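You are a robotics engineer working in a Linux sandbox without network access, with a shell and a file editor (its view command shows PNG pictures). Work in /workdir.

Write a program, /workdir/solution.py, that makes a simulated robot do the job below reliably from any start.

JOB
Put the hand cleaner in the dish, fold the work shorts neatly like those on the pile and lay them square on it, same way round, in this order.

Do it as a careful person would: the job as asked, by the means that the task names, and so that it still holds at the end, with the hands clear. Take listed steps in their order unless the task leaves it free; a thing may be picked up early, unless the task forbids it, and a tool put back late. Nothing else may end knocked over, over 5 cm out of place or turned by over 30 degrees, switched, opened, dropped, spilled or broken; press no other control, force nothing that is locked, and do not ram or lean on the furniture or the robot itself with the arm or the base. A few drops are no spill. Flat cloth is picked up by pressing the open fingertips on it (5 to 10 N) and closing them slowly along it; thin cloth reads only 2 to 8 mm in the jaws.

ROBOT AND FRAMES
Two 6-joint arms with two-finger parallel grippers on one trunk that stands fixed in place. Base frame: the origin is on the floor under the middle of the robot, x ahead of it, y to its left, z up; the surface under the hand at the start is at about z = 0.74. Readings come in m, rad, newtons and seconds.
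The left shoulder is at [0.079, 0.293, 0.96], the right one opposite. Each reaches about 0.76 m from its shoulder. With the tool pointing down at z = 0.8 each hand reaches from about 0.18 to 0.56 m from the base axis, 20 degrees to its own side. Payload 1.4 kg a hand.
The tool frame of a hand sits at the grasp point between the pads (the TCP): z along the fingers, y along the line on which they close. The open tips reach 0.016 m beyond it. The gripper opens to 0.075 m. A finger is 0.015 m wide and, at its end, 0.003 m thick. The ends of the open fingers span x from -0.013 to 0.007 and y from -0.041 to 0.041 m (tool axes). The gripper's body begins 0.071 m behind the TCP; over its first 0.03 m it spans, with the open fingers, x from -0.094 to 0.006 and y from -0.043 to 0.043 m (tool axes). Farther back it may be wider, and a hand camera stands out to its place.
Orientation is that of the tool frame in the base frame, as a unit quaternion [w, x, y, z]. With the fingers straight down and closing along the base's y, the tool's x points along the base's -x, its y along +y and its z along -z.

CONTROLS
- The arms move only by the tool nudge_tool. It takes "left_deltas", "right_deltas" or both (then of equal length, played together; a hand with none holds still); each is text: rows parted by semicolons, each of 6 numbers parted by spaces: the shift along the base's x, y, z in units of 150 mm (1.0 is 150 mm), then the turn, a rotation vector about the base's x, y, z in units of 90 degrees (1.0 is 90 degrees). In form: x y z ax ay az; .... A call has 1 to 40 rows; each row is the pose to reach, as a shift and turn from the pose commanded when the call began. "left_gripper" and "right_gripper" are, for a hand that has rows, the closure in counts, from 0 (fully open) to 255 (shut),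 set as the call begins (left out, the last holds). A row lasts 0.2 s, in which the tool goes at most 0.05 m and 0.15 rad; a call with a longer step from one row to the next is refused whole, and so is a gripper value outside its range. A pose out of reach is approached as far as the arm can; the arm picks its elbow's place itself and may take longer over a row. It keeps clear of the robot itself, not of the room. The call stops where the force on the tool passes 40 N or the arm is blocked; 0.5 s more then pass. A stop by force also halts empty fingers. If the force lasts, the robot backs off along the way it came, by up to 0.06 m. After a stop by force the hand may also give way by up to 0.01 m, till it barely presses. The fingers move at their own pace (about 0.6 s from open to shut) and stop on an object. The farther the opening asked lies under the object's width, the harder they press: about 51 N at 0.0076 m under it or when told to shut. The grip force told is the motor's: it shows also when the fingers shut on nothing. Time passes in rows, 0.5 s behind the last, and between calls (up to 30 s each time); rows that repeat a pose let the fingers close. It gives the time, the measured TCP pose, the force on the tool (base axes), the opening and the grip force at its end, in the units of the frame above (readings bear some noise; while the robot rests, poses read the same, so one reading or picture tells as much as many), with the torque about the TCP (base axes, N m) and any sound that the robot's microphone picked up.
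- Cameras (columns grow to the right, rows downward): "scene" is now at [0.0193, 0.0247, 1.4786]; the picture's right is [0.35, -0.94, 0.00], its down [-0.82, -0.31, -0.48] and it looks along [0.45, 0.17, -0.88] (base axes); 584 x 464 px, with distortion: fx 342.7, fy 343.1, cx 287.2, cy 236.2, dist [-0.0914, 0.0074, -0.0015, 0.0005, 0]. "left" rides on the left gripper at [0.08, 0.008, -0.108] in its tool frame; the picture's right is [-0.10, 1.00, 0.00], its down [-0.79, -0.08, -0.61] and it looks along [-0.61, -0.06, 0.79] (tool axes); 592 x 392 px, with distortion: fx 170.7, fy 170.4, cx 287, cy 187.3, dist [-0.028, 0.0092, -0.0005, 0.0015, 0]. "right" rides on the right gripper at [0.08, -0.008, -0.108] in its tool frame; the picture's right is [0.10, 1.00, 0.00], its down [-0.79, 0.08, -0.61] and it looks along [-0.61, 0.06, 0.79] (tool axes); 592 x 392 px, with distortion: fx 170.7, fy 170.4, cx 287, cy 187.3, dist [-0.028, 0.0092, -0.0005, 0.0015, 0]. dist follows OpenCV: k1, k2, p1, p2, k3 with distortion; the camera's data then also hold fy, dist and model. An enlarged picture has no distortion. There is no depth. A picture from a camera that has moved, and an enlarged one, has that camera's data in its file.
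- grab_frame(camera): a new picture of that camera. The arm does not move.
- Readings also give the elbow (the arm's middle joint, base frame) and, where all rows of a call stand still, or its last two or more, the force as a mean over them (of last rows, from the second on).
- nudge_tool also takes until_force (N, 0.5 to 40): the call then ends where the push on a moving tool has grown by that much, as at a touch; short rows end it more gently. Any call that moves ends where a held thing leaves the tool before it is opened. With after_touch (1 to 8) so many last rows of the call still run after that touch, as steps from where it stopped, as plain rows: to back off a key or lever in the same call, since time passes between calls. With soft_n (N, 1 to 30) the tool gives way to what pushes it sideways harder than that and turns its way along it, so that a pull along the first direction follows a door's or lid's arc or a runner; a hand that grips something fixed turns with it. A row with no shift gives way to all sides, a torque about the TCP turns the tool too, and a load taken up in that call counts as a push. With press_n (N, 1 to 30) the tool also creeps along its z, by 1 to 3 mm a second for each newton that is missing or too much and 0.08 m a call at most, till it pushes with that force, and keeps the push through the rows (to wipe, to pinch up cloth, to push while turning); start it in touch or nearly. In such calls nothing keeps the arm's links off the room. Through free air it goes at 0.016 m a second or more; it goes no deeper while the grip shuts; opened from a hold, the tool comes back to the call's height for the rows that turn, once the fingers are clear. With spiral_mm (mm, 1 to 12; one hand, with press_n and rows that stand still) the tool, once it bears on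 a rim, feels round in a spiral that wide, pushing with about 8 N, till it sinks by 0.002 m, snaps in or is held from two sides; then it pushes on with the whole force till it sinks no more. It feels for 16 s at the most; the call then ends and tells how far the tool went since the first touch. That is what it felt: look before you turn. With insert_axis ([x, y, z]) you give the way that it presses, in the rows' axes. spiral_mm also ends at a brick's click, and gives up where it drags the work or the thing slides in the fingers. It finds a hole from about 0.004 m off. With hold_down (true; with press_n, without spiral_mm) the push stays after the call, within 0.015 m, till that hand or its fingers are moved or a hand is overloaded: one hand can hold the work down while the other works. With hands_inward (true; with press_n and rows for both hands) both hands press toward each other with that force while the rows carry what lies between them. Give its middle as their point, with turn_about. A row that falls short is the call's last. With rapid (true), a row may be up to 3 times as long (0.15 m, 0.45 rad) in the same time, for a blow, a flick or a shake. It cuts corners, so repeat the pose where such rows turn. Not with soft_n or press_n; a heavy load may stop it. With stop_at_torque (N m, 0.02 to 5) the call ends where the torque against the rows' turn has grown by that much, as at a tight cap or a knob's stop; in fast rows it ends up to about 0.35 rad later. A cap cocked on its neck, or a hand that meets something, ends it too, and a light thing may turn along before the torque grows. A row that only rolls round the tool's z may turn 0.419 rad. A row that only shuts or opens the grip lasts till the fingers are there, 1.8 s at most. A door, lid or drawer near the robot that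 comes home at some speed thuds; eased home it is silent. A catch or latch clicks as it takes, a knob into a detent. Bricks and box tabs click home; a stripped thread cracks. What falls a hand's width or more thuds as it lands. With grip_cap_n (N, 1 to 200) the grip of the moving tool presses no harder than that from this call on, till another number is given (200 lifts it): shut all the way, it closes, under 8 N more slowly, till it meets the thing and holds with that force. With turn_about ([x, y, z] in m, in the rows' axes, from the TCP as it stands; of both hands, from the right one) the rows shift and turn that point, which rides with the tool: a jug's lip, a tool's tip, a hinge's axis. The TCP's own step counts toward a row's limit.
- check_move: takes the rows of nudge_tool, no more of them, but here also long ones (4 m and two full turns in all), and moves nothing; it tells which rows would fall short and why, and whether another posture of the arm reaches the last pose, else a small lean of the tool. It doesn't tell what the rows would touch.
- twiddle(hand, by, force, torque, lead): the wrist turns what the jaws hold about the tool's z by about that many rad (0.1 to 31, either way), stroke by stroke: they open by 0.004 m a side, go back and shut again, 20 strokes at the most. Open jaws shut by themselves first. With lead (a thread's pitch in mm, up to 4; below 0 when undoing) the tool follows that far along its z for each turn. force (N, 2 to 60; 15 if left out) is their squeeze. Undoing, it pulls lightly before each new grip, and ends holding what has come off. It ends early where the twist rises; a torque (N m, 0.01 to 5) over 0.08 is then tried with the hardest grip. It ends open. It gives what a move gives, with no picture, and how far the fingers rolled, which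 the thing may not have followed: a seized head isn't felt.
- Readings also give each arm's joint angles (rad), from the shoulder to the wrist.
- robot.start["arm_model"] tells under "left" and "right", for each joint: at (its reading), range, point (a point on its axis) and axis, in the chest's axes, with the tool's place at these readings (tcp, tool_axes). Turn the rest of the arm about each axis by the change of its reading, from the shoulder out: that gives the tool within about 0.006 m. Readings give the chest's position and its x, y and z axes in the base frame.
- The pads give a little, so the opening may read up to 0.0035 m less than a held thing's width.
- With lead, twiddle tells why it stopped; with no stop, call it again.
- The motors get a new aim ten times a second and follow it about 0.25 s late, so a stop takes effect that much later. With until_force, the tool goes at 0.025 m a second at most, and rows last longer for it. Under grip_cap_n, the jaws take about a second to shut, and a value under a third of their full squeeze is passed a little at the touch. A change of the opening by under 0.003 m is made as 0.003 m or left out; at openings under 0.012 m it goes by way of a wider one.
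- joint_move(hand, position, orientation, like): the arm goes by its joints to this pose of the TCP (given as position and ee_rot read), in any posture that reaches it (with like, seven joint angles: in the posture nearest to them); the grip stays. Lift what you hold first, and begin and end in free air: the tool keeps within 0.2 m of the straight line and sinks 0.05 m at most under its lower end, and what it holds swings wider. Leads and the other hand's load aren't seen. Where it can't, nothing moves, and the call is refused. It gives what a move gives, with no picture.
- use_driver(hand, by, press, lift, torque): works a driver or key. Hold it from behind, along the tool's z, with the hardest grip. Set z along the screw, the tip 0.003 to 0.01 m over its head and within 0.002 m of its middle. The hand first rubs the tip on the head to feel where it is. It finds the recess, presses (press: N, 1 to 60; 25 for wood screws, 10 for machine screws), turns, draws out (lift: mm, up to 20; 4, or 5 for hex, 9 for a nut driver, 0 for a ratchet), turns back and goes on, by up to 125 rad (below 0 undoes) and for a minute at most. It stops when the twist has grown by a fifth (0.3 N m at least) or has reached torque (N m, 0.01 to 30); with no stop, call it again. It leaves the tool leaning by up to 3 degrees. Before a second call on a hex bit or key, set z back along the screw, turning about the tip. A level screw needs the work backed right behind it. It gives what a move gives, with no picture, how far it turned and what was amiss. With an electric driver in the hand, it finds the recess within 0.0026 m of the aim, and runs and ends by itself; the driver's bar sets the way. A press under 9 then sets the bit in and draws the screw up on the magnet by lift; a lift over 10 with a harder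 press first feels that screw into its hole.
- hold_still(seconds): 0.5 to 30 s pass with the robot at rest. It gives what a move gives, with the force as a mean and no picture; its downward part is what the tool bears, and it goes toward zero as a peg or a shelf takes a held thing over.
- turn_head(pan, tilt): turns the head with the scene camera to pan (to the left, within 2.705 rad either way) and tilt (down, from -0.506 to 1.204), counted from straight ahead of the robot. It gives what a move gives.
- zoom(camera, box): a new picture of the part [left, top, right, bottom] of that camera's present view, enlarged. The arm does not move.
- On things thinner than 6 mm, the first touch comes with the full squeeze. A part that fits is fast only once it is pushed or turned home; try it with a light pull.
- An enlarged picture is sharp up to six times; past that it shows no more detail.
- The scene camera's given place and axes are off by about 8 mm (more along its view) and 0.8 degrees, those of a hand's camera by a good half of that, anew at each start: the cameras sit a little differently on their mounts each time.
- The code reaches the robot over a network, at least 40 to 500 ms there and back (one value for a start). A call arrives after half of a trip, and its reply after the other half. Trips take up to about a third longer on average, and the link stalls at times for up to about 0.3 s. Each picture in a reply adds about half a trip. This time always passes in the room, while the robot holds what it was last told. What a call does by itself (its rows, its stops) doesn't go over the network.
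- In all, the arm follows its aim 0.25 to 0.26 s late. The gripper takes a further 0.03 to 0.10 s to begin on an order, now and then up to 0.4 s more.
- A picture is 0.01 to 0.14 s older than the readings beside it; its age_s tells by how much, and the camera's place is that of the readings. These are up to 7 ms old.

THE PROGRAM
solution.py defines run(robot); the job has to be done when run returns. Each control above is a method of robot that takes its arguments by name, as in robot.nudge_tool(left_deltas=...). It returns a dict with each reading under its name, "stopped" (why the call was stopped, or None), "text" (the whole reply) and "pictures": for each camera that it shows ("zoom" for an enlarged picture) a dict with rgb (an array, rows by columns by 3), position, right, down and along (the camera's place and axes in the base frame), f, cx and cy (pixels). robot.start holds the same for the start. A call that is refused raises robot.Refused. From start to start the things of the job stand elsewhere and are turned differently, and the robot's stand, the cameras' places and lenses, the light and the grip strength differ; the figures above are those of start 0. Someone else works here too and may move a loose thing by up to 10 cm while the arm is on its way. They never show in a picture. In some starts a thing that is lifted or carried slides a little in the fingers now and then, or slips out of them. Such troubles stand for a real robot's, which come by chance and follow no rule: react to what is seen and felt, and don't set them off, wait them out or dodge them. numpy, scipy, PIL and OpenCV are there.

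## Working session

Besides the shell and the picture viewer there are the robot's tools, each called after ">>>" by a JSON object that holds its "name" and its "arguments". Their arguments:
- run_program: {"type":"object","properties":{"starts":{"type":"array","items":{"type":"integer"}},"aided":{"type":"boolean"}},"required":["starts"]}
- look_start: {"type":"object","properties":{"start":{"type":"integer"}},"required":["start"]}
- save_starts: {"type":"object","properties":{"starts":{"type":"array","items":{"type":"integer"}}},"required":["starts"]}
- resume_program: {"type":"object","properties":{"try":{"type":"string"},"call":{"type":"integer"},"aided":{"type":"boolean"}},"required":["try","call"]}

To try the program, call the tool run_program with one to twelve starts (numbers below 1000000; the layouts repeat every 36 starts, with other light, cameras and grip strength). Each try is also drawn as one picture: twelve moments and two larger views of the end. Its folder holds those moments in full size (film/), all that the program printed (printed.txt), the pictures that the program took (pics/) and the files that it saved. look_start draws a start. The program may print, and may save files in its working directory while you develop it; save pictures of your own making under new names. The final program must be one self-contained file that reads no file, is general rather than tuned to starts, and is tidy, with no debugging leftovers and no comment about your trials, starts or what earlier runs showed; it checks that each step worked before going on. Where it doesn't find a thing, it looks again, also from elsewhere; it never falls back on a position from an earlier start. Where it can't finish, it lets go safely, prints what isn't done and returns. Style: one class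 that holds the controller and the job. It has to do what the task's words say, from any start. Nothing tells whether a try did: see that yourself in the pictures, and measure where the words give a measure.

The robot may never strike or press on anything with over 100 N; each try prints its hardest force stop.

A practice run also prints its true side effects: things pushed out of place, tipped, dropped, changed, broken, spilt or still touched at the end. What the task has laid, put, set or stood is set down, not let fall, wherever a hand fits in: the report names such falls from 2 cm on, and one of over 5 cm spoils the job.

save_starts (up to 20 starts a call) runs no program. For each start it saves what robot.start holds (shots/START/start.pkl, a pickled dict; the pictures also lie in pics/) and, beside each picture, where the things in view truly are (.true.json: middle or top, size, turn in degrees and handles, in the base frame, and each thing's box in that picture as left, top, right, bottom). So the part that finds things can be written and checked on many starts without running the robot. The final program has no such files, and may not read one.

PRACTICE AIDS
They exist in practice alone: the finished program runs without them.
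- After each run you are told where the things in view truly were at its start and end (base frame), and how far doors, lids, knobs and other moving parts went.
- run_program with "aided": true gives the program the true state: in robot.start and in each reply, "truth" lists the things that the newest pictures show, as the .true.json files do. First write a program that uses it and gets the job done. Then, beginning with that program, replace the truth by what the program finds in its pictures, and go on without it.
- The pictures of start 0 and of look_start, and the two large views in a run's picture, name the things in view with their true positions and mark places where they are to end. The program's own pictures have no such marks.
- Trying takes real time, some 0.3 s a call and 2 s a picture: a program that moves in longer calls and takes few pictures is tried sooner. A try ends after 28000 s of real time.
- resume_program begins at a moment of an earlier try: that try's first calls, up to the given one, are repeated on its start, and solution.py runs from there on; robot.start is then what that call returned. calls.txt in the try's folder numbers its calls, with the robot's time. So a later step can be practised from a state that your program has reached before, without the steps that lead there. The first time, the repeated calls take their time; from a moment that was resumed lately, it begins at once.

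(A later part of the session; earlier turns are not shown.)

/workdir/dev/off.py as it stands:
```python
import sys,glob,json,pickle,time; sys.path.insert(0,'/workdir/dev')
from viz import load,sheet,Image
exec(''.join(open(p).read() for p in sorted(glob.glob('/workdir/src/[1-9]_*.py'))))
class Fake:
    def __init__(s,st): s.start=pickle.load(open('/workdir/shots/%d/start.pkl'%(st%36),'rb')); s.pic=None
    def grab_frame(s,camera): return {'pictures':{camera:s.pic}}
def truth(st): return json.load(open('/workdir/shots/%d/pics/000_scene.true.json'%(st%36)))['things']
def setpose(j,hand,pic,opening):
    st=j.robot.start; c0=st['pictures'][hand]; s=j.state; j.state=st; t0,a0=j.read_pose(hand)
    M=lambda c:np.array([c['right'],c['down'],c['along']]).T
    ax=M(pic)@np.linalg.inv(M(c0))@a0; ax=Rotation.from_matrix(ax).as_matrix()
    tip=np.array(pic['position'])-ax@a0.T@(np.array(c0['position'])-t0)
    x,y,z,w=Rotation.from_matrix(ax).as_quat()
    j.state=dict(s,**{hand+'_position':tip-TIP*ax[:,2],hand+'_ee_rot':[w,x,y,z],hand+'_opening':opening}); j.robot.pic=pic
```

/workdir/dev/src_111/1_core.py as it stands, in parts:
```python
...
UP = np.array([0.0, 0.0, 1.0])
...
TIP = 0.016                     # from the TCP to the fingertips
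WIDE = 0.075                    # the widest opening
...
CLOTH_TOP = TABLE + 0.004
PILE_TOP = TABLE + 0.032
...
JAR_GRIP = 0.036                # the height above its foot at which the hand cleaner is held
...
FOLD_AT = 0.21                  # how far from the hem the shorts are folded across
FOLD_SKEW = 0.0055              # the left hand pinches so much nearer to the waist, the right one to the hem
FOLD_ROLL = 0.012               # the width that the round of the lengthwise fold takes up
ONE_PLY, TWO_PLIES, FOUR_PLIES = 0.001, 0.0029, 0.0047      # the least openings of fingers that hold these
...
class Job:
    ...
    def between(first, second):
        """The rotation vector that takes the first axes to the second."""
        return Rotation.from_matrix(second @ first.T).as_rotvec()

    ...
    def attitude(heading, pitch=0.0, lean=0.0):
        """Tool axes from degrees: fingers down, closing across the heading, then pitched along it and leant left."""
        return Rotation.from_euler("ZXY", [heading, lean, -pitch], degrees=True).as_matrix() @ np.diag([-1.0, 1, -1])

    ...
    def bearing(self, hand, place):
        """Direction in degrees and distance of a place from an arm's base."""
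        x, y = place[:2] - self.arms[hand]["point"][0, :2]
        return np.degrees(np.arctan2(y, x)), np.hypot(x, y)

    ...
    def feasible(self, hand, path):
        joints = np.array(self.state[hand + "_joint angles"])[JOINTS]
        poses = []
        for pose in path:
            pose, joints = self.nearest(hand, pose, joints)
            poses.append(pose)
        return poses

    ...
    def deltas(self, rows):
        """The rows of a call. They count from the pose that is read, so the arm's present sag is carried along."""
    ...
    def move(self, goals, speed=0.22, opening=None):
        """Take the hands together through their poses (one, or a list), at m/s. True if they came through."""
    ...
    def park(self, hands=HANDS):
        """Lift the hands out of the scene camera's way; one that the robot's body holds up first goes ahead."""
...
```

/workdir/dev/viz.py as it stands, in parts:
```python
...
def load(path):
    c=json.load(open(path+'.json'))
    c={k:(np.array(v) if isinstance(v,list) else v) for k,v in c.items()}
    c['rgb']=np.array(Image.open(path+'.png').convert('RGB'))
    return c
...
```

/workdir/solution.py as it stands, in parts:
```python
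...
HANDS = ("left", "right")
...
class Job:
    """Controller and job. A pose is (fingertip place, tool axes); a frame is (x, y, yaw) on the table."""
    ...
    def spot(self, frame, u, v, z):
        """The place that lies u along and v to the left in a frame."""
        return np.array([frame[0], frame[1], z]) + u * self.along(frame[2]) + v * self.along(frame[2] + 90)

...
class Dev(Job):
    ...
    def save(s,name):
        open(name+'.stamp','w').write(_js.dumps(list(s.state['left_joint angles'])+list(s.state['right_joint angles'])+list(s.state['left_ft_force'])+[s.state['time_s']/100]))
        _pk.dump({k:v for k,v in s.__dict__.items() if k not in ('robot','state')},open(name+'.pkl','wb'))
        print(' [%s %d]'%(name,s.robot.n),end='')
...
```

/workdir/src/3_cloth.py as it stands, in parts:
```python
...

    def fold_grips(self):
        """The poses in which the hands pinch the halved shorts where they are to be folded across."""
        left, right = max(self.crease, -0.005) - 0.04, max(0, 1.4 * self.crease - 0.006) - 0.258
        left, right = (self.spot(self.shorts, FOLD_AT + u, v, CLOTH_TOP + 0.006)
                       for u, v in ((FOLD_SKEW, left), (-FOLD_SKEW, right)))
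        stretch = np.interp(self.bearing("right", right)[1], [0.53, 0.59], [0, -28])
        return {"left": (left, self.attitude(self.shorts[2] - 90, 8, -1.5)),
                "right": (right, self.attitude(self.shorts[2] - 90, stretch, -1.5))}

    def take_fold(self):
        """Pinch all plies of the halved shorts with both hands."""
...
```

>>> {"name": "run_program", "arguments": {"starts": [68,69,70,71,72,73,74,75,76,77,78,79], "aided": true}}

```text
start 68: the program ran to its end; ended at 143 s after 105 calls; force stops 0; side effects: none; picture: runs/116_start68/film.png
truly, at the start (base frame, m): hand cleaner middle [0.308, -0.231, 0.798], turned -90.0 degrees; dish top [0.552, -0.072, 0.744], turned -53.0 degrees; blue work shorts middle [0.418, 0.29, 0.743], its own corners (two of the hem, then the upper outer ends) [[0.164, 0.594, 0.746], [0.197, -0.039, 0.746], [0.67, 0.104, 0.747], [0.649, 0.497, 0.751]], the middle of its top edge [0.66, 0.302, 0.742], 100% lying open; folded blue shorts middle [0.312, -0.275, 0.764], turned -89.0 degrees; folded blue shorts middle [0.293, -0.278, 0.748], turned -92.0 degrees; dish middle [0.552, -0.072, 0.75], turned -53.0 degrees
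truly, at the end (base frame, m): hand cleaner middle [0.552, -0.074, 0.77], turned -47.0 degrees; dish top [0.552, -0.072, 0.744], turned -53.0 degrees; blue work shorts middle [0.303, -0.253, 0.781], its own corners (two of the hem, then the upper outer ends) [[0.385, -0.421, 0.768], [0.408, -0.421, 0.762], [0.452, -0.306, 0.776], [0.442, -0.289, 0.791]], the middle of its top edge [0.433, -0.109, 0.779], 31% lying open
layout 32 jar True; [jar 31] pinch 3.4; rim None rim None
 HALF hem 23 18 waist -3 20 top 0.772; crease 7; [half 61] pinch 7.5 7.1; drawn 8 -44 -65; [held 71] [draped 82] over 0 26 a12 at 63 -37 57 -259; over None at 52 -34 32 -258; [square 92] RESULT hems 209 -305 / 232 -306 waists 269 -174 / 278 -191 neck 263 6 top 0.804 m 219 dif 114
Done.

start 69: the program ran to its end; ended at 152 s after 111 calls; force stops 0; side effects: none; picture: runs/116_start69/film.png
truly, at the start (base frame, m): hand cleaner middle [0.365, -0.256, 0.798], turned -90.0 degrees; dish top [0.639, -0.134, 0.744], turned -94.0 degrees; blue work shorts middle [0.458, 0.296, 0.743], its own corners (two of the hem, then the upper outer ends) [[0.195, 0.592, 0.746], [0.247, -0.04, 0.746], [0.715, 0.118, 0.747], [0.682, 0.509, 0.751]], the middle of its top edge [0.699, 0.315, 0.742], 100% lying open; folded blue shorts middle [0.37, -0.3, 0.764], turned -89.0 degrees; folded blue shorts middle [0.35, -0.303, 0.748], turned -91.0 degrees
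truly, at the end (base frame, m): hand cleaner middle [0.642, -0.135, 0.77], turned -57.0 degrees; dish top [0.639, -0.134, 0.744], turned -94.0 degrees; blue work shorts middle [0.358, -0.274, 0.781], its own corners (two of the hem, then the upper outer ends) [[0.426, -0.452, 0.773], [0.437, -0.457, 0.772], [0.499, -0.341, 0.775], [0.499, -0.321, 0.791]], the middle of its top edge [0.5, -0.144, 0.778], 31% lying open; folded blue shorts middle [0.37, -0.3, 0.764], turned -89.0 degrees
layout 33 jar True; [jar 28] pinch 4.1; rim None rim None
 HALF hem 12 12 waist -4 14 top 0.768; crease 2; [half 62] pinch 7.4 7.4; drawn 36 -40 -47; [held 75] [draped 86] over 18 16 a1 at 62 -38 55 -252; over 1 -2 a1 at 45 -33 36 -248; [square 98] RESULT hems 192 -311 / 203 -316 waists 268 -181 / 267 -201 neck 272 -4 top 0.796 m 210 dif 115
Done.

start 70: the program ran to its end; ended at 159 s after 116 calls; force stops 0; side effects: none; picture: runs/116_start70/film.png
truly, at the start (base frame, m): hand cleaner middle [0.321, -0.247, 0.798], turned -91.0 degrees; dish top [0.647, -0.164, 0.744], turned -91.0 degrees; blue work shorts middle [0.443, 0.31, 0.743], its own corners (two of the hem, then the upper outer ends) [[0.159, 0.586, 0.747], [0.258, -0.041, 0.746], [0.713, 0.151, 0.747], [0.651, 0.539, 0.751]], the middle of its top edge [0.682, 0.347, 0.742], 100% lying open; folded blue shorts middle [0.324, -0.291, 0.764], turned -90.0 degrees; folded blue shorts middle [0.305, -0.293, 0.748], turned -93.0 degrees
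truly, at the end (base frame, m): hand cleaner middle [0.643, -0.17, 0.77], turned -65.0 degrees; dish top [0.647, -0.164, 0.744], turned -91.0 degrees; blue work shorts middle [0.302, -0.276, 0.781], its own corners (two of the hem, then the upper outer ends) [[0.348, -0.448, 0.769], [0.391, -0.441, 0.77], [0.467, -0.32, 0.776], [0.452, -0.322, 0.792]], the middle of its top edge [0.446, -0.132, 0.793], 32% lying open; folded blue shorts middle [0.324, -0.291, 0.764], turned -90.0 degrees
layout 34 jar True; [jar 31] pinch 8.8; rim None rim None
 HALF hem 17 29 waist -3 7 top 0.784; crease -1; [half 61] pinch 8.0 8.0; drawn 45 -27 -46; [held 75] [draped 86] over 30 6 a-10 at 61 -35 56 -252; over 7 3 a-5 at 39 -31 40 -250; over -9 1 a1 at 31 -36 37 -253; [square 103] RESULT hems 163 -315 / 206 -308 waists 267 -189 / 282 -187 neck 261 1 top 0.802 m 204 dif 121
Done.

start 71: the program ran to its end; ended at 154 s after 107 calls; force stops 0; side effects: none; picture: runs/116_start71/film.png
truly, at the start (base frame, m): hand cleaner middle [0.429, -0.266, 0.798], turned -93.0 degrees; dish top [0.758, -0.185, 0.744], turned -57.0 degrees; blue work shorts middle [0.518, 0.24, 0.743], its own corners (two of the hem, then the upper outer ends) [[0.264, 0.544, 0.746], [0.297, -0.089, 0.746], [0.77, 0.054, 0.747], [0.749, 0.446, 0.751]], the middle of its top edge [0.76, 0.252, 0.742], 100% lying open; folded blue shorts middle [0.431, -0.309, 0.764], turned -92.0 degrees; folded blue shorts middle [0.411, -0.308, 0.748], turned -94.0 degrees
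truly, at the end (base frame, m): hand cleaner middle [0.747, -0.187, 0.77], turned -89.0 degrees; dish top [0.758, -0.185, 0.744], turned -57.0 degrees; blue work shorts middle [0.424, -0.284, 0.781], its own corners (two of the hem, then the upper outer ends) [[0.485, -0.47, 0.77], [0.494, -0.465, 0.782], [0.569, -0.343, 0.774], [0.565, -0.339, 0.791]], the middle of its top edge [0.569, -0.15, 0.787], 31% lying open; folded blue shorts middle [0.431, -0.309, 0.764], turned -92.0 degrees; folded blue shorts middle [0.411, -0.308, 0.748], turned -94.0 degrees
layout 35 jar True; [jar 32] pinch 3.5; rim 203 rim 192
 HALF hem 5 -5 waist 1 3 top 0.766; crease 5; [half 62] pinch 7.0 8.3; drawn 38 -32 -48; [held 73] [draped 84] over 20 10 a1 at 61 -36 54 -252; over 1 -5 a0 at 44 -33 34 -251; [square 94] RESULT hems 199 -317 / 207 -312 waists 274 -183 / 278 -187 neck 271 6 top 0.799 m 207 dif 125
Done.

start 72: the program ran to its end; ended at 169 s after 103 calls; force stops 0; side effects: none; picture: runs/116_start72/film.png
truly, at the start (base frame, m): hand cleaner middle [0.409, -0.25, 0.798], turned -87.0 degrees; dish top [0.661, -0.146, 0.744], turned -82.0 degrees; blue work shorts middle [0.5, 0.342, 0.743], its own corners (two of the hem, then the upper outer ends) [[0.238, 0.639, 0.746], [0.288, 0.007, 0.746], [0.756, 0.163, 0.747], [0.725, 0.554, 0.751]], the middle of its top edge [0.741, 0.361, 0.742], 100% lying open; folded blue shorts middle [0.416, -0.293, 0.764], turned -86.0 degrees; folded blue shorts middle [0.397, -0.294, 0.748], turned -88.0 degrees
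truly, at the end (base frame, m): hand cleaner middle [0.657, -0.148, 0.77], turned -73.0 degrees; dish top [0.661, -0.146, 0.744], turned -82.0 degrees; blue work shorts middle [0.402, -0.264, 0.781], its own corners (two of the hem, then the upper outer ends) [[0.464, -0.449, 0.773], [0.491, -0.43, 0.777], [0.561, -0.296, 0.775], [0.55, -0.314, 0.791]], the middle of its top edge [0.539, -0.121, 0.792], 32% lying open; folded blue shorts middle [0.416, -0.293, 0.764], turned -86.0 degrees
layout 0 jar True; [jar 25] pinch 9.3; rim None rim None
 HALF hem 10 -12 waist -1 -5 top 0.765; crease 6; [half 55] pinch 8.7 8.1; drawn 37 -30 -43; [held 69] [draped 80] over 9 14 a6 at 60 -36 53 -248; over 4 -1 a2 at 51 -32 36 -246; [square 90] RESULT hems 176 -317 / 204 -300 waists 271 -188 / 283 -171 neck 274 5 top 0.803 m 203 dif 129
Done.

start 73: the program ran to its end; ended at 203 s after 154 calls; force stops 0; side effects: none; picture: runs/116_start73/film.png
truly, at the start (base frame, m): hand cleaner middle [0.359, -0.243, 0.798], turned -92.0 degrees; dish top [0.721, -0.102, 0.744], turned -60.0 degrees; blue work shorts middle [0.468, 0.29, 0.743], its own corners (two of the hem, then the upper outer ends) [[0.214, 0.594, 0.746], [0.247, -0.039, 0.746], [0.72, 0.104, 0.747], [0.699, 0.497, 0.751]], the middle of its top edge [0.71, 0.303, 0.742], 100% lying open; folded blue shorts middle [0.362, -0.287, 0.764], turned -90.0 degrees; folded blue shorts middle [0.342, -0.288, 0.748], turned -93.0 degrees
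truly, at the end (base frame, m): hand cleaner middle [0.309, -0.164, 0.798], turned -82.0 degrees; dish top [0.721, -0.102, 0.744], turned -60.0 degrees; blue work shorts middle [0.468, 0.29, 0.743], its own corners (two of the hem, then the upper outer ends) [[0.214, 0.594, 0.746], [0.247, -0.039, 0.746], [0.72, 0.104, 0.747], [0.699, 0.497, 0.751]], the middle of its top edge [0.71, 0.303, 0.742], 100% lying open; folded blue shorts middle [0.362, -0.287, 0.764], turned -90.0 degrees; folded blue shorts middle [0.342, -0.288, 0.748], turned -93.0 degrees
 !12 rB; !13 rB; !14 rB; !15 rB; !16 rB; !17 rB; !18 rB; !19 rB; !20 rB; !21 rB; !22 rB; !23 rB; !37 rB; !38 rB; !39 rB; !40 rB; !41 rB; !42 rB; !43 rB; !44 rB; !45 rB; !46 rB; !47 rB; !48 rB; !62 rB; !63 rB; !64 rB; !65 rB; !66 rB; !67 rB; !68 rB; !69 rB; !70 rB; !71 rB; !72 rB; !73 rB; !87 rB; !88 rB; !89 rB; !90 rB; !91 rB; !92 rB; !93 rB; !94 rB; !95 rB; !96 rB; !97 rB; !98 rB; !112 rB; !113 rB; !114 rB; !115 rB; !116 rB; !117 rB; !118 rB; !119 rB; !120 rB; !121 rB; !122 rB; !123 rB; !137 rB; !138 rB; !139 rB; !140 rB; !141 rB; !142 rB; !143 rB; !144 rB; !145 rB; !146 rB; !147 rB; !148 rB;layout 1 jar False; [jar 153]Not done: putting the hand cleaner in the dish; folding the shorts lengthwise; folding the shorts across and laying them on the pile

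start 74: the program ran to its end; ended at 150 s after 110 calls; force stops 0; side effects: none; picture: runs/116_start74/film.png
truly, at the start (base frame, m): hand cleaner middle [0.371, -0.301, 0.798], turned -89.0 degrees; dish top [0.72, -0.162, 0.744], turned -78.0 degrees; blue work shorts middle [0.468, 0.24, 0.743], its own corners (two of the hem, then the upper outer ends) [[0.214, 0.544, 0.746], [0.247, -0.089, 0.746], [0.72, 0.054, 0.747], [0.699, 0.447, 0.751]], the middle of its top edge [0.71, 0.252, 0.742], 100% lying open; folded blue shorts middle [0.376, -0.344, 0.764], turned -88.0 degrees; folded blue shorts middle [0.356, -0.347, 0.748], turned -90.0 degrees
truly, at the end (base frame, m): hand cleaner middle [0.716, -0.159, 0.77], turned -52.0 degrees; dish top [0.72, -0.162, 0.744], turned -78.0 degrees; blue work shorts middle [0.364, -0.325, 0.782], its own corners (two of the hem, then the upper outer ends) [[0.43, -0.487, 0.773], [0.453, -0.497, 0.775], [0.521, -0.367, 0.775], [0.501, -0.382, 0.792]], the middle of its top edge [0.499, -0.188, 0.795], 31% lying open; folded blue shorts middle [0.375, -0.344, 0.764], turned -88.0 degrees; folded blue shorts middle [0.356, -0.347, 0.748], turned -90.0 degrees
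layout 2 jar True; [jar 29] pinch 3.2; rim 205 rim 188
 HALF hem 4 14 waist -3 1 top 0.769; crease -2; [half 58] pinch 7.0 6.3; drawn 41 -31 -40; [held 72] [draped 83] over 28 9 a0 at 63 -35 56 -257; over 11 5 a-1 at 46 -34 37 -255; over 0 -3 a0 at 36 -32 28 -253; [square 97] RESULT hems 188 -303 / 211 -314 waists 263 -200 / 283 -186 neck 267 -6 top 0.801 m 206 dif 128
Done.

start 75: the program ran to its end; ended at 150 s after 110 calls; force stops 0; side effects: none; picture: runs/116_start75/film.png
truly, at the start (base frame, m): hand cleaner middle [0.367, -0.229, 0.798], turned -87.0 degrees; dish top [0.697, -0.221, 0.744], turned -113.0 degrees; blue work shorts middle [0.468, 0.24, 0.743], its own corners (two of the hem, then the upper outer ends) [[0.214, 0.544, 0.746], [0.247, -0.089, 0.746], [0.72, 0.054, 0.747], [0.699, 0.447, 0.751]], the middle of its top edge [0.71, 0.252, 0.742], 100% lying open; folded blue shorts middle [0.373, -0.272, 0.764], turned -86.0 degrees; folded blue shorts middle [0.355, -0.273, 0.748], turned -88.0 degrees; dish middle [0.697, -0.221, 0.75], turned -113.0 degrees
truly, at the end (base frame, m): hand cleaner middle [0.696, -0.224, 0.77], turned -71.0 degrees; dish top [0.697, -0.221, 0.744], turned -113.0 degrees; blue work shorts middle [0.36, -0.249, 0.781], its own corners (two of the hem, then the upper outer ends) [[0.441, -0.413, 0.773], [0.447, -0.425, 0.787], [0.517, -0.287, 0.776], [0.504, -0.294, 0.794]], the middle of its top edge [0.494, -0.102, 0.79], 31% lying open; folded blue shorts middle [0.373, -0.272, 0.764], turned -86.0 degrees
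layout 19 jar True; [jar 30] pinch 3.4; rim 205 rim 188
 HALF hem 0 10 waist -4 4 top 0.766; crease -2; [half 61] pinch 7.1 9.2; drawn 39 -35 -46; [held 75] [draped 86] over 10 12 a3 at 62 -37 59 -257; over 7 6 a-1 at 56 -34 47 -254; over -2 2 a-1 at 48 -33 41 -254; [square 98] RESULT hems 192 -301 / 197 -313 waists 261 -185 / 274 -179 neck 261 7 top 0.799 m 204 dif 134
Done.

start 76: the program ran to its end; ended at 157 s after 109 calls; force stops 0; side effects: none; picture: runs/116_start76/film.png
truly, at the start (base frame, m): hand cleaner middle [0.424, -0.208, 0.798], turned -90.0 degrees; dish top [0.695, -0.129, 0.744], turned -79.0 degrees; blue work shorts middle [0.515, 0.355, 0.743], its own corners (two of the hem, then the upper outer ends) [[0.259, 0.657, 0.746], [0.297, 0.024, 0.746], [0.768, 0.171, 0.747], [0.744, 0.563, 0.751]], the middle of its top edge [0.757, 0.369, 0.742], 100% lying open; folded blue shorts middle [0.428, -0.252, 0.764], turned -89.0 degrees; folded blue shorts middle [0.409, -0.255, 0.748], turned -92.0 degrees
truly, at the end (base frame, m): hand cleaner middle [0.694, -0.131, 0.77], turned -90.0 degrees; dish top [0.695, -0.129, 0.744], turned -79.0 degrees; blue work shorts middle [0.421, -0.231, 0.782], its own corners (two of the hem, then the upper outer ends) [[0.491, -0.401, 0.772], [0.501, -0.41, 0.79], [0.573, -0.28, 0.775], [0.564, -0.279, 0.792]], the middle of its top edge [0.557, -0.089, 0.786], 30% lying open; folded blue shorts middle [0.428, -0.252, 0.764], turned -89.0 degrees
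layout 4 jar True; [jar 28] pinch 3.6; rim 208 rim 193
 HALF hem 3 20 waist -7 5 top 0.766; crease 0; [half 61] pinch 7.1 6.6; drawn 35 -23 -47; [held 75] [draped 86] over 15 8 a-9 at 59 -37 54 -258; over 0 3 a-3 at 46 -37 49 -257; [square 96] RESULT hems 199 -308 / 209 -317 waists 275 -187 / 283 -189 neck 271 3 top 0.805 m 205 dif 129
Done.

start 77: the program ran to its end; ended at 166 s after 104 calls; force stops 0; side effects: none; picture: runs/116_start77/film.png
truly, at the start (base frame, m): hand cleaner middle [0.306, -0.27, 0.798], turned -90.0 degrees; dish top [0.568, -0.177, 0.744], turned -89.0 degrees; blue work shorts middle [0.46, 0.252, 0.743], its own corners (two of the hem, then the upper outer ends) [[0.182, 0.534, 0.747], [0.267, -0.095, 0.746], [0.726, 0.088, 0.747], [0.673, 0.477, 0.751]], the middle of its top edge [0.7, 0.284, 0.742], 100% lying open; folded blue shorts middle [0.31, -0.314, 0.764], turned -89.0 degrees; folded blue shorts middle [0.29, -0.317, 0.748], turned -92.0 degrees; dish middle [0.568, -0.177, 0.75], turned -89.0 degrees
truly, at the end (base frame, m): hand cleaner middle [0.565, -0.181, 0.77], turned -36.0 degrees; dish top [0.568, -0.177, 0.744], turned -89.0 degrees; blue work shorts middle [0.286, -0.293, 0.781], its own corners (two of the hem, then the upper outer ends) [[0.347, -0.463, 0.773], [0.358, -0.475, 0.782], [0.44, -0.345, 0.776], [0.438, -0.334, 0.794]], the middle of its top edge [0.43, -0.149, 0.783], 31% lying open; folded blue shorts middle [0.31, -0.314, 0.764], turned -89.0 degrees
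layout 5 jar True; [jar 25] pinch 3.4; rim 202 rim 192
 HALF hem 8 2 waist -1 8 top 0.766; crease 1; [half 55] pinch 7.8 8.2; drawn 28 -38 -52; [held 66] [draped 77] over 3 18 a3 at 63 -34 55 -260; over -11 -2 a2 at 49 -32 37 -255; [square 91] RESULT hems 173 -308 / 184 -320 waists 267 -180 / 268 -191 neck 262 5 top 0.802 m 200 dif 129
Done.

start 78: the program ran to its end; ended at 187 s after 110 calls; force stops 0; side effects: none; picture: runs/116_start78/film.png
truly, at the start (base frame, m): hand cleaner middle [0.358, -0.275, 0.798], turned -92.0 degrees; dish top [0.709, -0.159, 0.744], turned -124.0 degrees; blue work shorts middle [0.468, 0.24, 0.743], its own corners (two of the hem, then the upper outer ends) [[0.214, 0.544, 0.746], [0.247, -0.089, 0.746], [0.72, 0.054, 0.747], [0.699, 0.447, 0.751]], the middle of its top edge [0.71, 0.252, 0.742], 100% lying open; folded blue shorts middle [0.361, -0.319, 0.764], turned -90.0 degrees; folded blue shorts middle [0.341, -0.32, 0.748], turned -93.0 degrees
truly, at the end (base frame, m): hand cleaner middle [0.709, -0.162, 0.77], turned -54.0 degrees; dish top [0.709, -0.159, 0.744], turned -124.0 degrees; blue work shorts middle [0.356, -0.293, 0.781], its own corners (two of the hem, then the upper outer ends) [[0.415, -0.481, 0.769], [0.429, -0.481, 0.78], [0.505, -0.342, 0.773], [0.494, -0.342, 0.795]], the middle of its top edge [0.493, -0.152, 0.787], 31% lying open; folded blue shorts middle [0.361, -0.319, 0.764], turned -90.0 degrees
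layout 6 jar True; [jar 35] pinch 3.2; rim 207 rim 189
 HALF hem 7 -2 waist -5 1 top 0.767; crease 3; [half 65] pinch 8.3 9.0; drawn 33 -41 -53; [held 76] [draped 87] over 10 9 a0 at 61 -37 55 -254; over -3 3 a0 at 51 -35 44 -254; [square 97] RESULT hems 193 -320 / 207 -320 waists 272 -181 / 283 -181 neck 271 9 top 0.799 m 204 dif 139
Done.

start 79: the program ran to its end; ended at 151 s after 114 calls; force stops 0; side effects: none; picture: runs/116_start79/film.png
truly, at the start (base frame, m): hand cleaner middle [0.321, -0.297, 0.798], turned -94.0 degrees; dish top [0.626, -0.252, 0.744], turned -127.0 degrees; blue work shorts middle [0.418, 0.19, 0.743], its own corners (two of the hem, then the upper outer ends) [[0.164, 0.494, 0.746], [0.197, -0.139, 0.746], [0.67, 0.004, 0.747], [0.649, 0.397, 0.751]], the middle of its top edge [0.66, 0.203, 0.742], 100% lying open; folded blue shorts middle [0.323, -0.341, 0.764], turned -93.0 degrees; folded blue shorts middle [0.302, -0.339, 0.748], turned -95.0 degrees; dish middle [0.626, -0.252, 0.75], turned -127.0 degrees
truly, at the end (base frame, m): hand cleaner middle [0.628, -0.256, 0.77], turned -37.0 degrees; dish top [0.626, -0.252, 0.744], turned -127.0 degrees; blue work shorts middle [0.305, -0.314, 0.781], its own corners (two of the hem, then the upper outer ends) [[0.336, -0.516, 0.761], [0.365, -0.507, 0.776], [0.457, -0.366, 0.775], [0.452, -0.362, 0.792]], the middle of its top edge [0.454, -0.173, 0.785], 33% lying open
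layout 7 jar True; [jar 30] new494; pinch 4.6; rim 197 rim 190
 HALF hem 8 -13 waist 2 4 top 0.766; crease 4; [half 60] pinch 8.0 8.4; drawn 23 -45 -54; [held 70] [draped 81] over 16 20 a0 at 62 -37 55 -232; over -10 9 a4 at 42 -34 36 -230; over None at 41 -35 32 -231; [square 99] RESULT hems 162 -332 / 191 -322 waists 270 -172 / 275 -176 neck 262 17 top 0.802 m 200 dif 146
Done.
```

View /workdir/runs/116_start73/film.png

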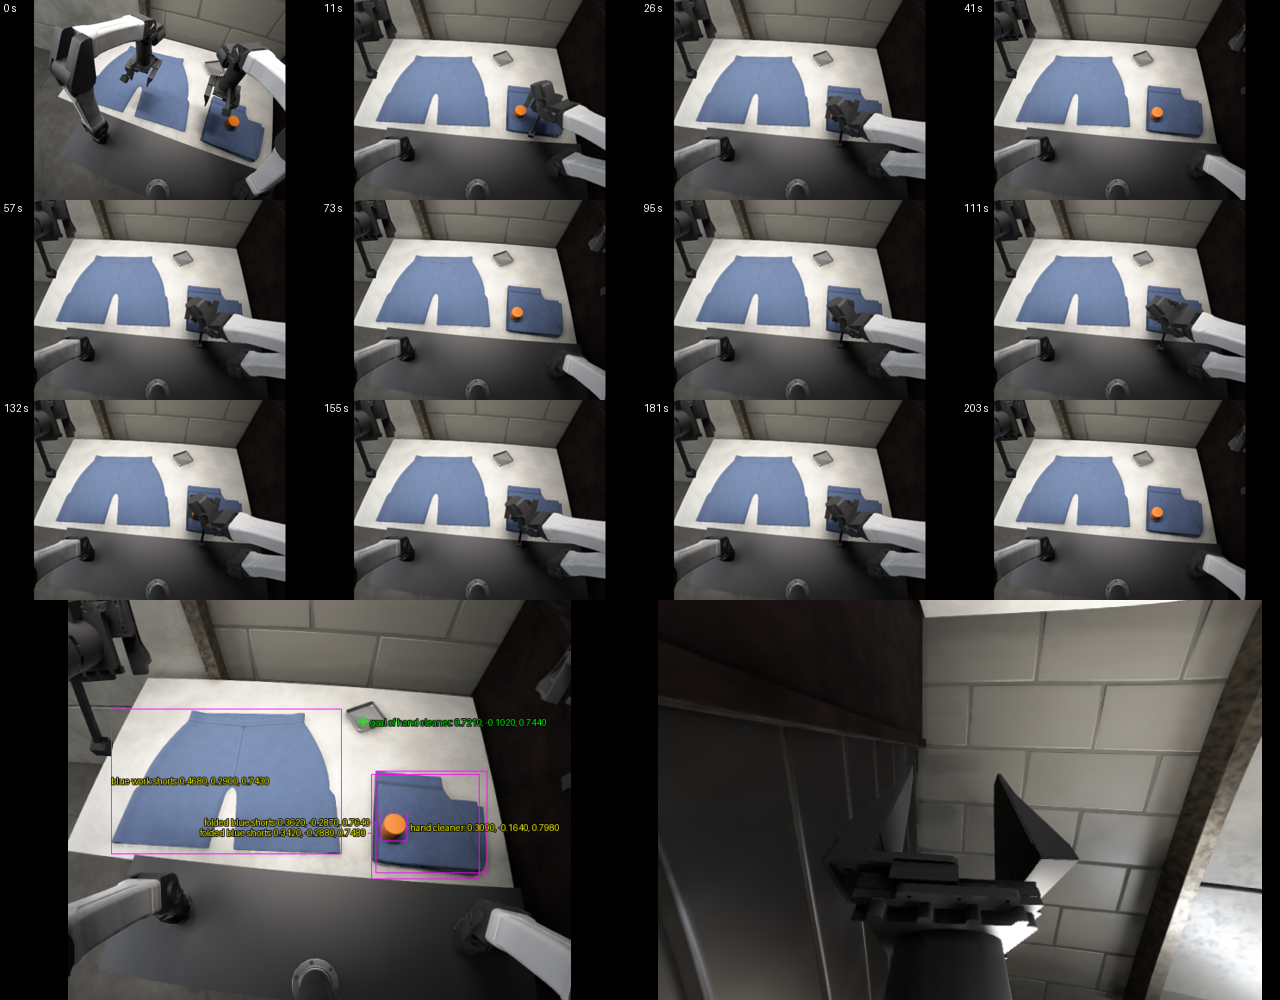

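```bash
cd /workdir/dev; cat > t61.py <<'E'
from off import *
import re,os
R=[]
for p in sorted(glob.glob('/workdir/runs/*/square.pkl')):
    n=int(p.split('/')[3][:3])
    if n<94: continue
    d=os.path.dirname(p); t=open(d+'/printed.txt').read(); m=re.search(r'RESULT hems (\S+) (\S+) / (\S+) (\S+) waists (\S+) (\S+) / (\S+) (\S+) neck (\S+) (\S+)',t)
    h=re.search(r'HALF hem (\S+) (\S+) waist (\S+) (\S+) .*crease (\S+);.*pinch (\S+) (\S+); drawn (\S+) (\S+) (\S+);',t)
    if not m or not h: continue
    T=np.array(m.groups(),float); H=np.array(h.groups(),float); j=Job.__new__(Job); j.__dict__.update(pickle.load(open(p,'rb')))
    sk=re.search(r'FOLD_SKEW = (\S+)',open(d+'/solution.py').read())
    at=re.findall(r'at (\S+) (\S+) (\S+) (\S+);',t)[0]
    g=np.array([j.grips[h] for h in HANDS])*1000; c=j.spot(j.shorts,0.21,-0.15,0)
    print('%-12s sk %s x %d y %d yaw %4.1f lower-seen %4.1f | hem %3d %3d cr %2d | du %3d dv %d apart %d | drawn %3d %3d %3d op %.1f %.1f | W %d dif %d m %d'%(p[14:-11],sk and sk.group(1),c[0]*1000,c[1]*1000,j.shorts[2],j.lower[2]-j.shorts[2],H[0],H[1],H[4],g[0,0]-g[1,0],g[0,1]-g[1,1],int(at[1])-int(at[3]),*H[7:10],*H[5:7],T[9]-min(T[1],T[3]),T[7]-T[3],(485-T[6]+T[2])/2))
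    R.append([float(sk.group(1))*1000 if sk else 0,c[0]*1000,c[1]*1000,j.shorts[2],j.lower[2]-j.shorts[2],H[0],H[1],H[4],g[0,0]-g[1,0],int(at[1])-int(at[3]),*H[7:10],*H[5:7],T[9]-min(T[1],T[3]),T[7]-T[3],n])
np.save('/tmp/R.npy',R)
E
python t61.py
```

```text
094_start14  sk None x 454 y 101 yaw  3.2 lower-seen  0.8 | hem   3   2 cr  1 | du  -1 dv 219 apart 219 | drawn  33 -27 -32 op 6.1 7.6 | W 316 dif 116 m 213
094_start16  sk None x 508 y 132 yaw  2.2 lower-seen  1.3 | hem  -5  30 cr  5 | du   0 dv 221 apart 204 | drawn  35 -18 -36 op 6.4 7.6 | W 298 dif 108 m 210
094_start20  sk None x 392 y 86 yaw  2.7 lower-seen  1.2 | hem  -3   9 cr  2 | du  -1 dv 220 apart 190 | drawn  21 -42 -56 op 7.9 6.5 | W 321 dif 127 m 204
094_start21  sk None x 395 y 41 yaw  3.0 lower-seen  0.9 | hem   3  27 cr  4 | du  -2 dv 222 apart 225 | drawn  22 -38 -39 op 7.3 6.2 | W 290 dif 93 m 220
094_start26  sk None x 448 y 23 yaw  2.7 lower-seen  1.3 | hem  -7   3 cr  3 | du   1 dv 219 apart 204 | drawn  23 -33 -35 op 6.7 7.3 | W 310 dif 122 m 209
095_start36  sk 0.004 x 486 y 193 yaw  4.6 lower-seen  0.7 | hem   3  -2 cr  3 | du   6 dv 220 apart 222 | drawn  41 -19 -37 op 8.0 8.3 | W 329 dif 140 m 201
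095_start37  sk 0.004 x 447 y 143 yaw  3.2 lower-seen  0.6 | hem   2   8 cr  0 | du   6 dv 217 apart 219 | drawn  33 -36 -51 op 10.2 9.2 | W 303 dif 113 m 210
095_start38  sk 0.004 x 451 y 86 yaw  3.4 lower-seen  0.2 | hem   6  -5 cr  5 | du   7 dv 219 apart 226 | drawn  35 -36 -36 op 6.7 6.7 | W 303 dif 113 m 220
095_start42  sk 0.004 x 444 y 86 yaw  3.4 lower-seen  0.3 | hem   6  -1 cr  2 | du   6 dv 219 apart 220 | drawn  26 -38 -38 op 8.3 8.5 | W 309 dif 120 m 220
095_start44  sk 0.004 x 438 y 93 yaw  2.9 lower-seen  1.3 | hem   5  14 cr  2 | du   6 dv 218 apart 216 | drawn  38 -35 -47 op 7.6 8.3 | W 324 dif 127 m 203
095_start45  sk 0.004 x 457 y 135 yaw  3.1 lower-seen  0.8 | hem  11 -10 cr  4 | du   8 dv 219 apart 219 | drawn  30 -33 -55 op 7.0 8.1 | W 304 dif 120 m 216
095_start47  sk 0.004 x 501 y 86 yaw  2.7 lower-seen  1.0 | hem   0  18 cr -2 | du   5 dv 217 apart 222 | drawn  32 -23 -21 op 8.1 7.2 | W 307 dif 117 m 216
101_start37  sk 0.004 x 447 y 140 yaw  3.2 lower-seen  0.4 | hem   7  -3 cr  1 | du   5 dv 216 apart 221 | drawn  25 -39 -48 op 8.5 8.8 | W 299 dif 112 m 213
101_start43  sk 0.004 x 393 y 48 yaw  3.7 lower-seen  0.3 | hem  -9  12 cr  1 | du   8 dv 217 apart 184 | drawn  22 -43 -50 op 9.4 7.8 | W 330 dif 138 m 194
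101_start44  sk 0.004 x 437 y 90 yaw  2.9 lower-seen  1.8 | hem   6  15 cr  5 | du   7 dv 220 apart 221 | drawn  26 -36 -56 op 7.3 7.0 | W 327 dif 128 m 203
101_start45  sk 0.004 x 459 y 138 yaw  3.1 lower-seen  0.3 | hem   9  55 cr 14 | du   6 dv 217 apart 216 | drawn  31 -32 -41 op 7.0 8.7 | W 305 dif 107 m 209
101_start49  sk 0.004 x 412 y 201 yaw  5.7 lower-seen  0.5 | hem  11  51 cr 13 | du   6 dv 217 apart 223 | drawn  36 -32 -48 op 8.3 8.3 | W 281 dif 83 m 213
101_start51  sk 0.004 x 397 y 40 yaw  2.4 lower-seen  1.3 | hem  -5  10 cr  2 | du   7 dv 219 apart 220 | drawn  22 -47 -55 op 8.7 9.0 | W 303 dif 117 m 218
101_start58  sk 0.004 x 416 y 159 yaw  5.3 lower-seen  0.1 | hem  13  -3 cr  2 | du   8 dv 219 apart 227 | drawn  21 -39 -58 op 9.0 7.8 | W 294 dif 102 m 220
101_start65  sk 0.004 x 401 y 43 yaw  3.2 lower-seen  0.8 | hem  -2   0 cr  1 | du   8 dv 216 apart 199 | drawn  27 -43 -45 op 8.5 8.8 | W 305 dif 113 m 198
107_start49  sk 0.0055 x 410 y 191 yaw  5.7 lower-seen  0.4 | hem  12 -11 cr  3 | du  10 dv 220 apart 228 | drawn  29 -41 -61 op 7.0 7.8 | W 291 dif 103 m 211
107_start58  sk 0.0055 x 418 y 150 yaw  5.3 lower-seen  0.2 | hem   9  -3 cr  2 | du   8 dv 221 apart 227 | drawn  24 -41 -54 op 8.0 9.9 | W 316 dif 125 m 210
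107_start59  sk 0.0055 x 455 y 29 yaw  3.2 lower-seen  0.4 | hem   6 -10 cr  6 | du  13 dv 220 apart 207 | drawn  29 -31 -38 op 7.0 7.9 | W 329 dif 135 m 206
107_start60  sk 0.0055 x 500 y 83 yaw  3.2 lower-seen  0.5 | hem   6  -6 cr  6 | du  12 dv 221 apart 221 | drawn  35 -36 -40 op 7.1 9.2 | W 324 dif 138 m 208
107_start61  sk 0.0055 x 498 y 29 yaw  2.8 lower-seen  0.6 | hem  11  -9 cr  6 | du  10 dv 221 apart 227 | drawn  26 -32 -48 op 9.0 5.1 | W 333 dif 126 m 221
107_start62  sk 0.0055 x 446 y 29 yaw  3.0 lower-seen  0.8 | hem  17 -13 cr  5 | du  12 dv 221 apart 198 | drawn  28 -35 -42 op 6.7 8.4 | W 334 dif 127 m 200
107_start63  sk 0.0055 x 445 y 98 yaw  2.5 lower-seen  1.3 | hem   0  21 cr -2 | du   9 dv 215 apart 218 | drawn  36 -26 -25 op 11.0 7.4 | W 308 dif 123 m 204
107_start64  sk 0.0055 x 437 y -9 yaw  3.5 lower-seen  0.9 | hem   4  11 cr -1 | du  10 dv 215 apart 216 | drawn  32 -39 -43 op 8.5 8.5 | W 330 dif 136 m 201
107_start66  sk 0.0055 x 414 y 87 yaw  2.0 lower-seen  1.9 | hem   6  -4 cr  2 | du  10 dv 217 apart 216 | drawn  28 -45 -54 op 8.4 7.3 | W 325 dif 119 m 209
107_start67  sk 0.0055 x 405 y 197 yaw  6.3 lower-seen  0.0 | hem  11  -6 cr  1 | du  10 dv 218 apart 184 | drawn  30 -37 -52 op 7.0 6.7 | W 306 dif 114 m 188
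116_start68  sk 0.0055 x 387 y 142 yaw  3.1 lower-seen  1.2 | hem  23  18 cr  7 | du   8 dv 220 apart 222 | drawn   8 -44 -65 op 7.5 7.1 | W 312 dif 115 m 219
116_start69  sk 0.0055 x 431 y 138 yaw  4.8 lower-seen  1.0 | hem  12  12 cr  2 | du  11 dv 220 apart 214 | drawn  36 -40 -47 op 7.4 7.4 | W 312 dif 115 m 210
116_start70  sk 0.0055 x 449 y 172 yaw  9.5 lower-seen -0.0 | hem  17  29 cr -1 | du   9 dv 216 apart 217 | drawn  45 -27 -46 op 8.0 8.0 | W 316 dif 121 m 204
116_start71  sk 0.0055 x 496 y 89 yaw  3.0 lower-seen  0.7 | hem   5  -5 cr  5 | du  10 dv 222 apart 216 | drawn  38 -32 -48 op 7.0 8.3 | W 323 dif 125 m 207
116_start72  sk 0.0055 x 486 y 176 yaw  4.7 lower-seen  0.5 | hem  10 -12 cr  6 | du   9 dv 220 apart 212 | drawn  37 -30 -43 op 8.7 8.1 | W 322 dif 129 m 203
116_start74  sk 0.0055 x 446 y 99 yaw  3.7 lower-seen -0.0 | hem   4  14 cr -2 | du   9 dv 214 apart 222 | drawn  41 -31 -40 op 7.0 6.3 | W 308 dif 128 m 206
116_start75  sk 0.0055 x 443 y 90 yaw  3.0 lower-seen  1.0 | hem   0  10 cr -2 | du  10 dv 216 apart 220 | drawn  39 -35 -46 op 7.1 9.2 | W 320 dif 134 m 204
116_start76  sk 0.0055 x 485 y 215 yaw  3.4 lower-seen  0.9 | hem   3  20 cr  0 | du  14 dv 219 apart 221 | drawn  35 -23 -47 op 7.1 6.6 | W 320 dif 128 m 205
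116_start77  sk 0.0055 x 450 y 83 yaw  7.4 lower-seen  1.0 | hem   8   2 cr  1 | du  12 dv 219 apart 226 | drawn  28 -38 -52 op 7.8 8.2 | W 325 dif 129 m 200
116_start78  sk 0.0055 x 446 y 88 yaw  2.5 lower-seen  1.5 | hem   7  -2 cr  3 | du  11 dv 219 apart 217 | drawn  33 -41 -53 op 8.3 9.0 | W 329 dif 139 m 204
116_start79  sk 0.0055 x 393 y 35 yaw  2.9 lower-seen  1.2 | hem   8 -13 cr  4 | du  12 dv 222 apart 195 | drawn  23 -45 -54 op 8.0 8.4 | W 349 dif 146 m 200
```

```bash
cd /workdir/dev; python - <<'E'
import numpy as np, itertools
R=np.load('/tmp/R.npy'); names='sk x y yaw lowseen hemu hemv crease du apart dr1 dr2 dr3 opl opr'.split(); W=R[:,15]
print(len(R),W.std())
def fit(idx):
    A=np.c_[np.ones(len(R)),R[:,idx]-R[:,idx].mean(0)]; c=np.linalg.lstsq(A,W,rcond=None)[0]; H=A@np.linalg.pinv(A); r=(W-A@c)/(1-np.diag(H)); return r.std(),c
for k in (1,2,3,4):
    best=sorted((fit(list(i))[0],i) for i in itertools.combinations(range(15),k))[:5]
    for s,i in best: print('%.1f'%s,[(names[a],round(c,3)) for a,c in zip(i,fit(list(i))[1][1:])])
print(R.mean(0).round(1))
E
```

```text
41 13.959659735842834
13.3 [('du', np.float64(1.512))]
13.5 [('hemv', np.float64(-0.369))]
13.5 [('y', np.float64(-0.106))]
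13.8 [('sk', np.float64(2.762))]
13.9 [('lowseen', np.float64(8.697))]
12.1 [('y', np.float64(-0.111)), ('du', np.float64(1.581))]
12.4 [('sk', np.float64(3.333)), ('y', np.float64(-0.121))]
12.5 [('lowseen', np.float64(10.325)), ('du', np.float64(1.655))]
12.9 [('du', np.float64(1.577)), ('apart', np.float64(-0.413))]
12.9 [('y', np.float64(-0.087)), ('hemv', np.float64(-0.302))]
11.8 [('y', np.float64(-0.092)), ('lowseen', np.float64(6.687)), ('du', np.float64(1.662))]
11.9 [('y', np.float64(-0.096)), ('du', np.float64(1.619)), ('apart', np.float64(-0.301))]
12.0 [('lowseen', np.float64(9.913)), ('du', np.float64(1.711)), ('apart', np.float64(-0.395))]
12.1 [('y', np.float64(-0.099)), ('hemv', np.float64(-0.178)), ('du', np.float64(1.336))]
12.1 [('sk', np.float64(3.617)), ('y', np.float64(-0.102)), ('lowseen', np.float64(7.201))]
11.5 [('y', np.float64(-0.076)), ('lowseen', np.float64(6.983)), ('du', np.float64(1.705)), ('apart', np.float64(-0.312))]
11.6 [('sk', np.float64(3.997)), ('y', np.float64(-0.084)), ('lowseen', np.float64(7.73)), ('apart', np.float64(-0.377))]
11.6 [('sk', np.float64(3.671)), ('x', np.float64(0.12)), ('y', np.float64(-0.108)), ('apart', np.float64(-0.459))]
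11.7 [('x', np.float64(0.104)), ('y', np.float64(-0.099)), ('du', np.float64(1.55)), ('apart', np.float64(-0.387))]
11.7 [('y', np.float64(-0.077)), ('lowseen', np.float64(7.372)), ('hemv', np.float64(-0.202)), ('du', np.float64(1.392))]
[  4.3 442.6 104.7   3.7   0.8   5.7   6.7   2.9   8.  215.1  30.2 -35.1
 -45.9   7.8   7.9 314.4 121.2 104.6]
```

```bash
cd /workdir; python - <<'E'
p='src/1_core.py'; s=open(p).read()
old='''FOLD_SKEW = 0.0055              # the left hand pinches so much nearer to the waist, the right one to the hem
'''
assert old in s; open(p,'w').write(s.replace(old,''))
p='src/3_cloth.py'; s=open(p).read()
old=s[s.index('    def fold_grips'):s.index('        stretch = np.interp')]
new='''    def fold_grips(self):
        """The poses in which the hands pinch the halved shorts where they are to be folded across.

        The left arm strains ahead as it presses, the more the straighter it points; a skew makes up for that.
        """
        left, right = max(self.crease, -0.005) - 0.04, max(0, 1.4 * self.crease - 0.006) - 0.258
        skew = np.interp(self.spot(self.shorts, FOLD_AT, 0, 0)[1], [0.15, 0.35], [0.003, 0.007])
        left, right = (self.spot(self.shorts, FOLD_AT + u, v, CLOTH_TOP + 0.006)
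                       for u, v in ((skew, left), (-skew, right)))
'''
open(p,'w').write(s.replace(old,new))
E
cat > dev/e32.py <<'E'

def run(robot):
    s=Job(robot); s.park(); s.move({"right": (np.array([0.38, -0.31, 1.02]), s.attitude(0, 30))}, opening=WIDE)
    for pitch in (50,30):
      print('pitch',pitch)
      for x in (0.36,0.32,0.28,0.24,0.21):
        print(x,end=' ')
        for y in (-0.12,-0.17,-0.23,-0.30,-0.38):
            foot=np.array([x,y,PILE_TOP]); b,d=s.bearing('right',foot); least=np.interp(d,[0.24,0.38],[55,0]); out=''
            for side in (-1,1):
              for more in (0,20,40,60):
                axes=s.attitude(b+side*(least+more),pitch); c='.'
                for gap in (0,0.06):
                    g=(foot + (JAR_GRIP + 0.8 * gap) * UP + (TIP - 0.003 - gap) * axes[:, 2], axes)
                    f=s.feasible('right',[g])[0]; e=np.linalg.norm(s.between(f[1],axes))
                    if e>(0.08 if gap==0 else 0.3): c='K' if gap==0 else 'k'; break
                    t=robot.check_move(**s.deltas({'right':[(f[0]-[0.004,0,0],f[1])]}))['text']
                    if 'body' in t: c='B' if gap==0 else 'b'; break
                    if 'short' in t and 'no row' not in t.lower() and x==0.36 and y==-0.12 and side==-1 and more==0: print(t)
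                out+=c
              out+='|' if side<0 else ''
            print('%4d,%2d %s'%(b,least,out),end='  ')
        print()
E
dev/build.sh e32
```

```text
built
```

>>> {"name": "run_program", "arguments": {"starts": [73], "aided": true}}

```text
start 73: the program ran to its end; ended at 177 s after 513 calls; force stops 0; side effects: none; picture: runs/117_start73/film.png
truly, at the start (base frame, m): hand cleaner middle [0.359, -0.243, 0.798], turned -92.0 degrees; dish top [0.721, -0.102, 0.744], turned -60.0 degrees; blue work shorts middle [0.468, 0.29, 0.743], its own corners (two of the hem, then the upper outer ends) [[0.214, 0.594, 0.746], [0.247, -0.039, 0.746], [0.72, 0.104, 0.747], [0.699, 0.497, 0.751]], the middle of its top edge [0.71, 0.303, 0.742], 100% lying open; folded blue shorts middle [0.362, -0.287, 0.764], turned -90.0 degrees; folded blue shorts middle [0.342, -0.288, 0.748], turned -93.0 degrees
truly, at the end (base frame, m): hand cleaner middle [0.359, -0.243, 0.798], turned -92.0 degrees; dish top [0.721, -0.102, 0.744], turned -60.0 degrees; blue work shorts middle [0.468, 0.29, 0.743], its own corners (two of the hem, then the upper outer ends) [[0.214, 0.594, 0.746], [0.247, -0.039, 0.746], [0.72, 0.104, 0.747], [0.699, 0.497, 0.751]], the middle of its top edge [0.71, 0.303, 0.742], 100% lying open; folded blue shorts middle [0.362, -0.287, 0.764], turned -90.0 degrees; folded blue shorts middle [0.342, -0.288, 0.748], turned -93.0 degrees
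pitch 50
0.36   30,11 ....|....    23,20 ....|....    13,28 ....|....     0,31 ....|....   -14,27 ....|....  
0.32   34,25 BB..|....    26,35 B..K|...K    15,43 ...K|...K     0,47 ...K|...K   -17,42 ...K|...K  
0.28   39,37 BBBK|...K    30,48 BB.K|...K    17,55 B.KK|..KK     0,55 ..KK|..KK   -20,55 ..KK|..KK  
0.24   44,49 BBKK|..KK    35,55 BBKK|..KK    21,55 BBKK|B.KK     0,55 BBKK|BBKK   -24,55 ..KK|BBKK  
0.21   50,55 BBKK|BBKK    40,55 BBKK|BBKK    24,55 KBKK|KBKK     0,55 KKKK|KKKK   -28,55 KBKK|KBKK  
pitch 30
0.36   30,11 ....|....    23,20 ....|....    13,28 ....|....     0,31 ....|....   -14,27 ....|....  
0.32   34,25 ....|....    26,35 ....|....    15,43 ....|....     0,47 ...K|...K   -17,42 ....|....  
0.28   39,37 BB..|....    30,48 BB.K|...K    17,55 ...K|...K     0,55 ...K|...K   -20,55 ...K|...K  
0.24   44,49 BBBK|...K    35,55 BBBK|...K    21,55 BB.K|B..K     0,55 B..K|BB.K   -24,55 ...K|..BK  
0.21   50,55 BBBK|BBBK    40,55 BBBK|BBBK    24,55 KBBK|KBBK     0,55 KBBK|KBBK   -28,55 BBBK|BBBK
```

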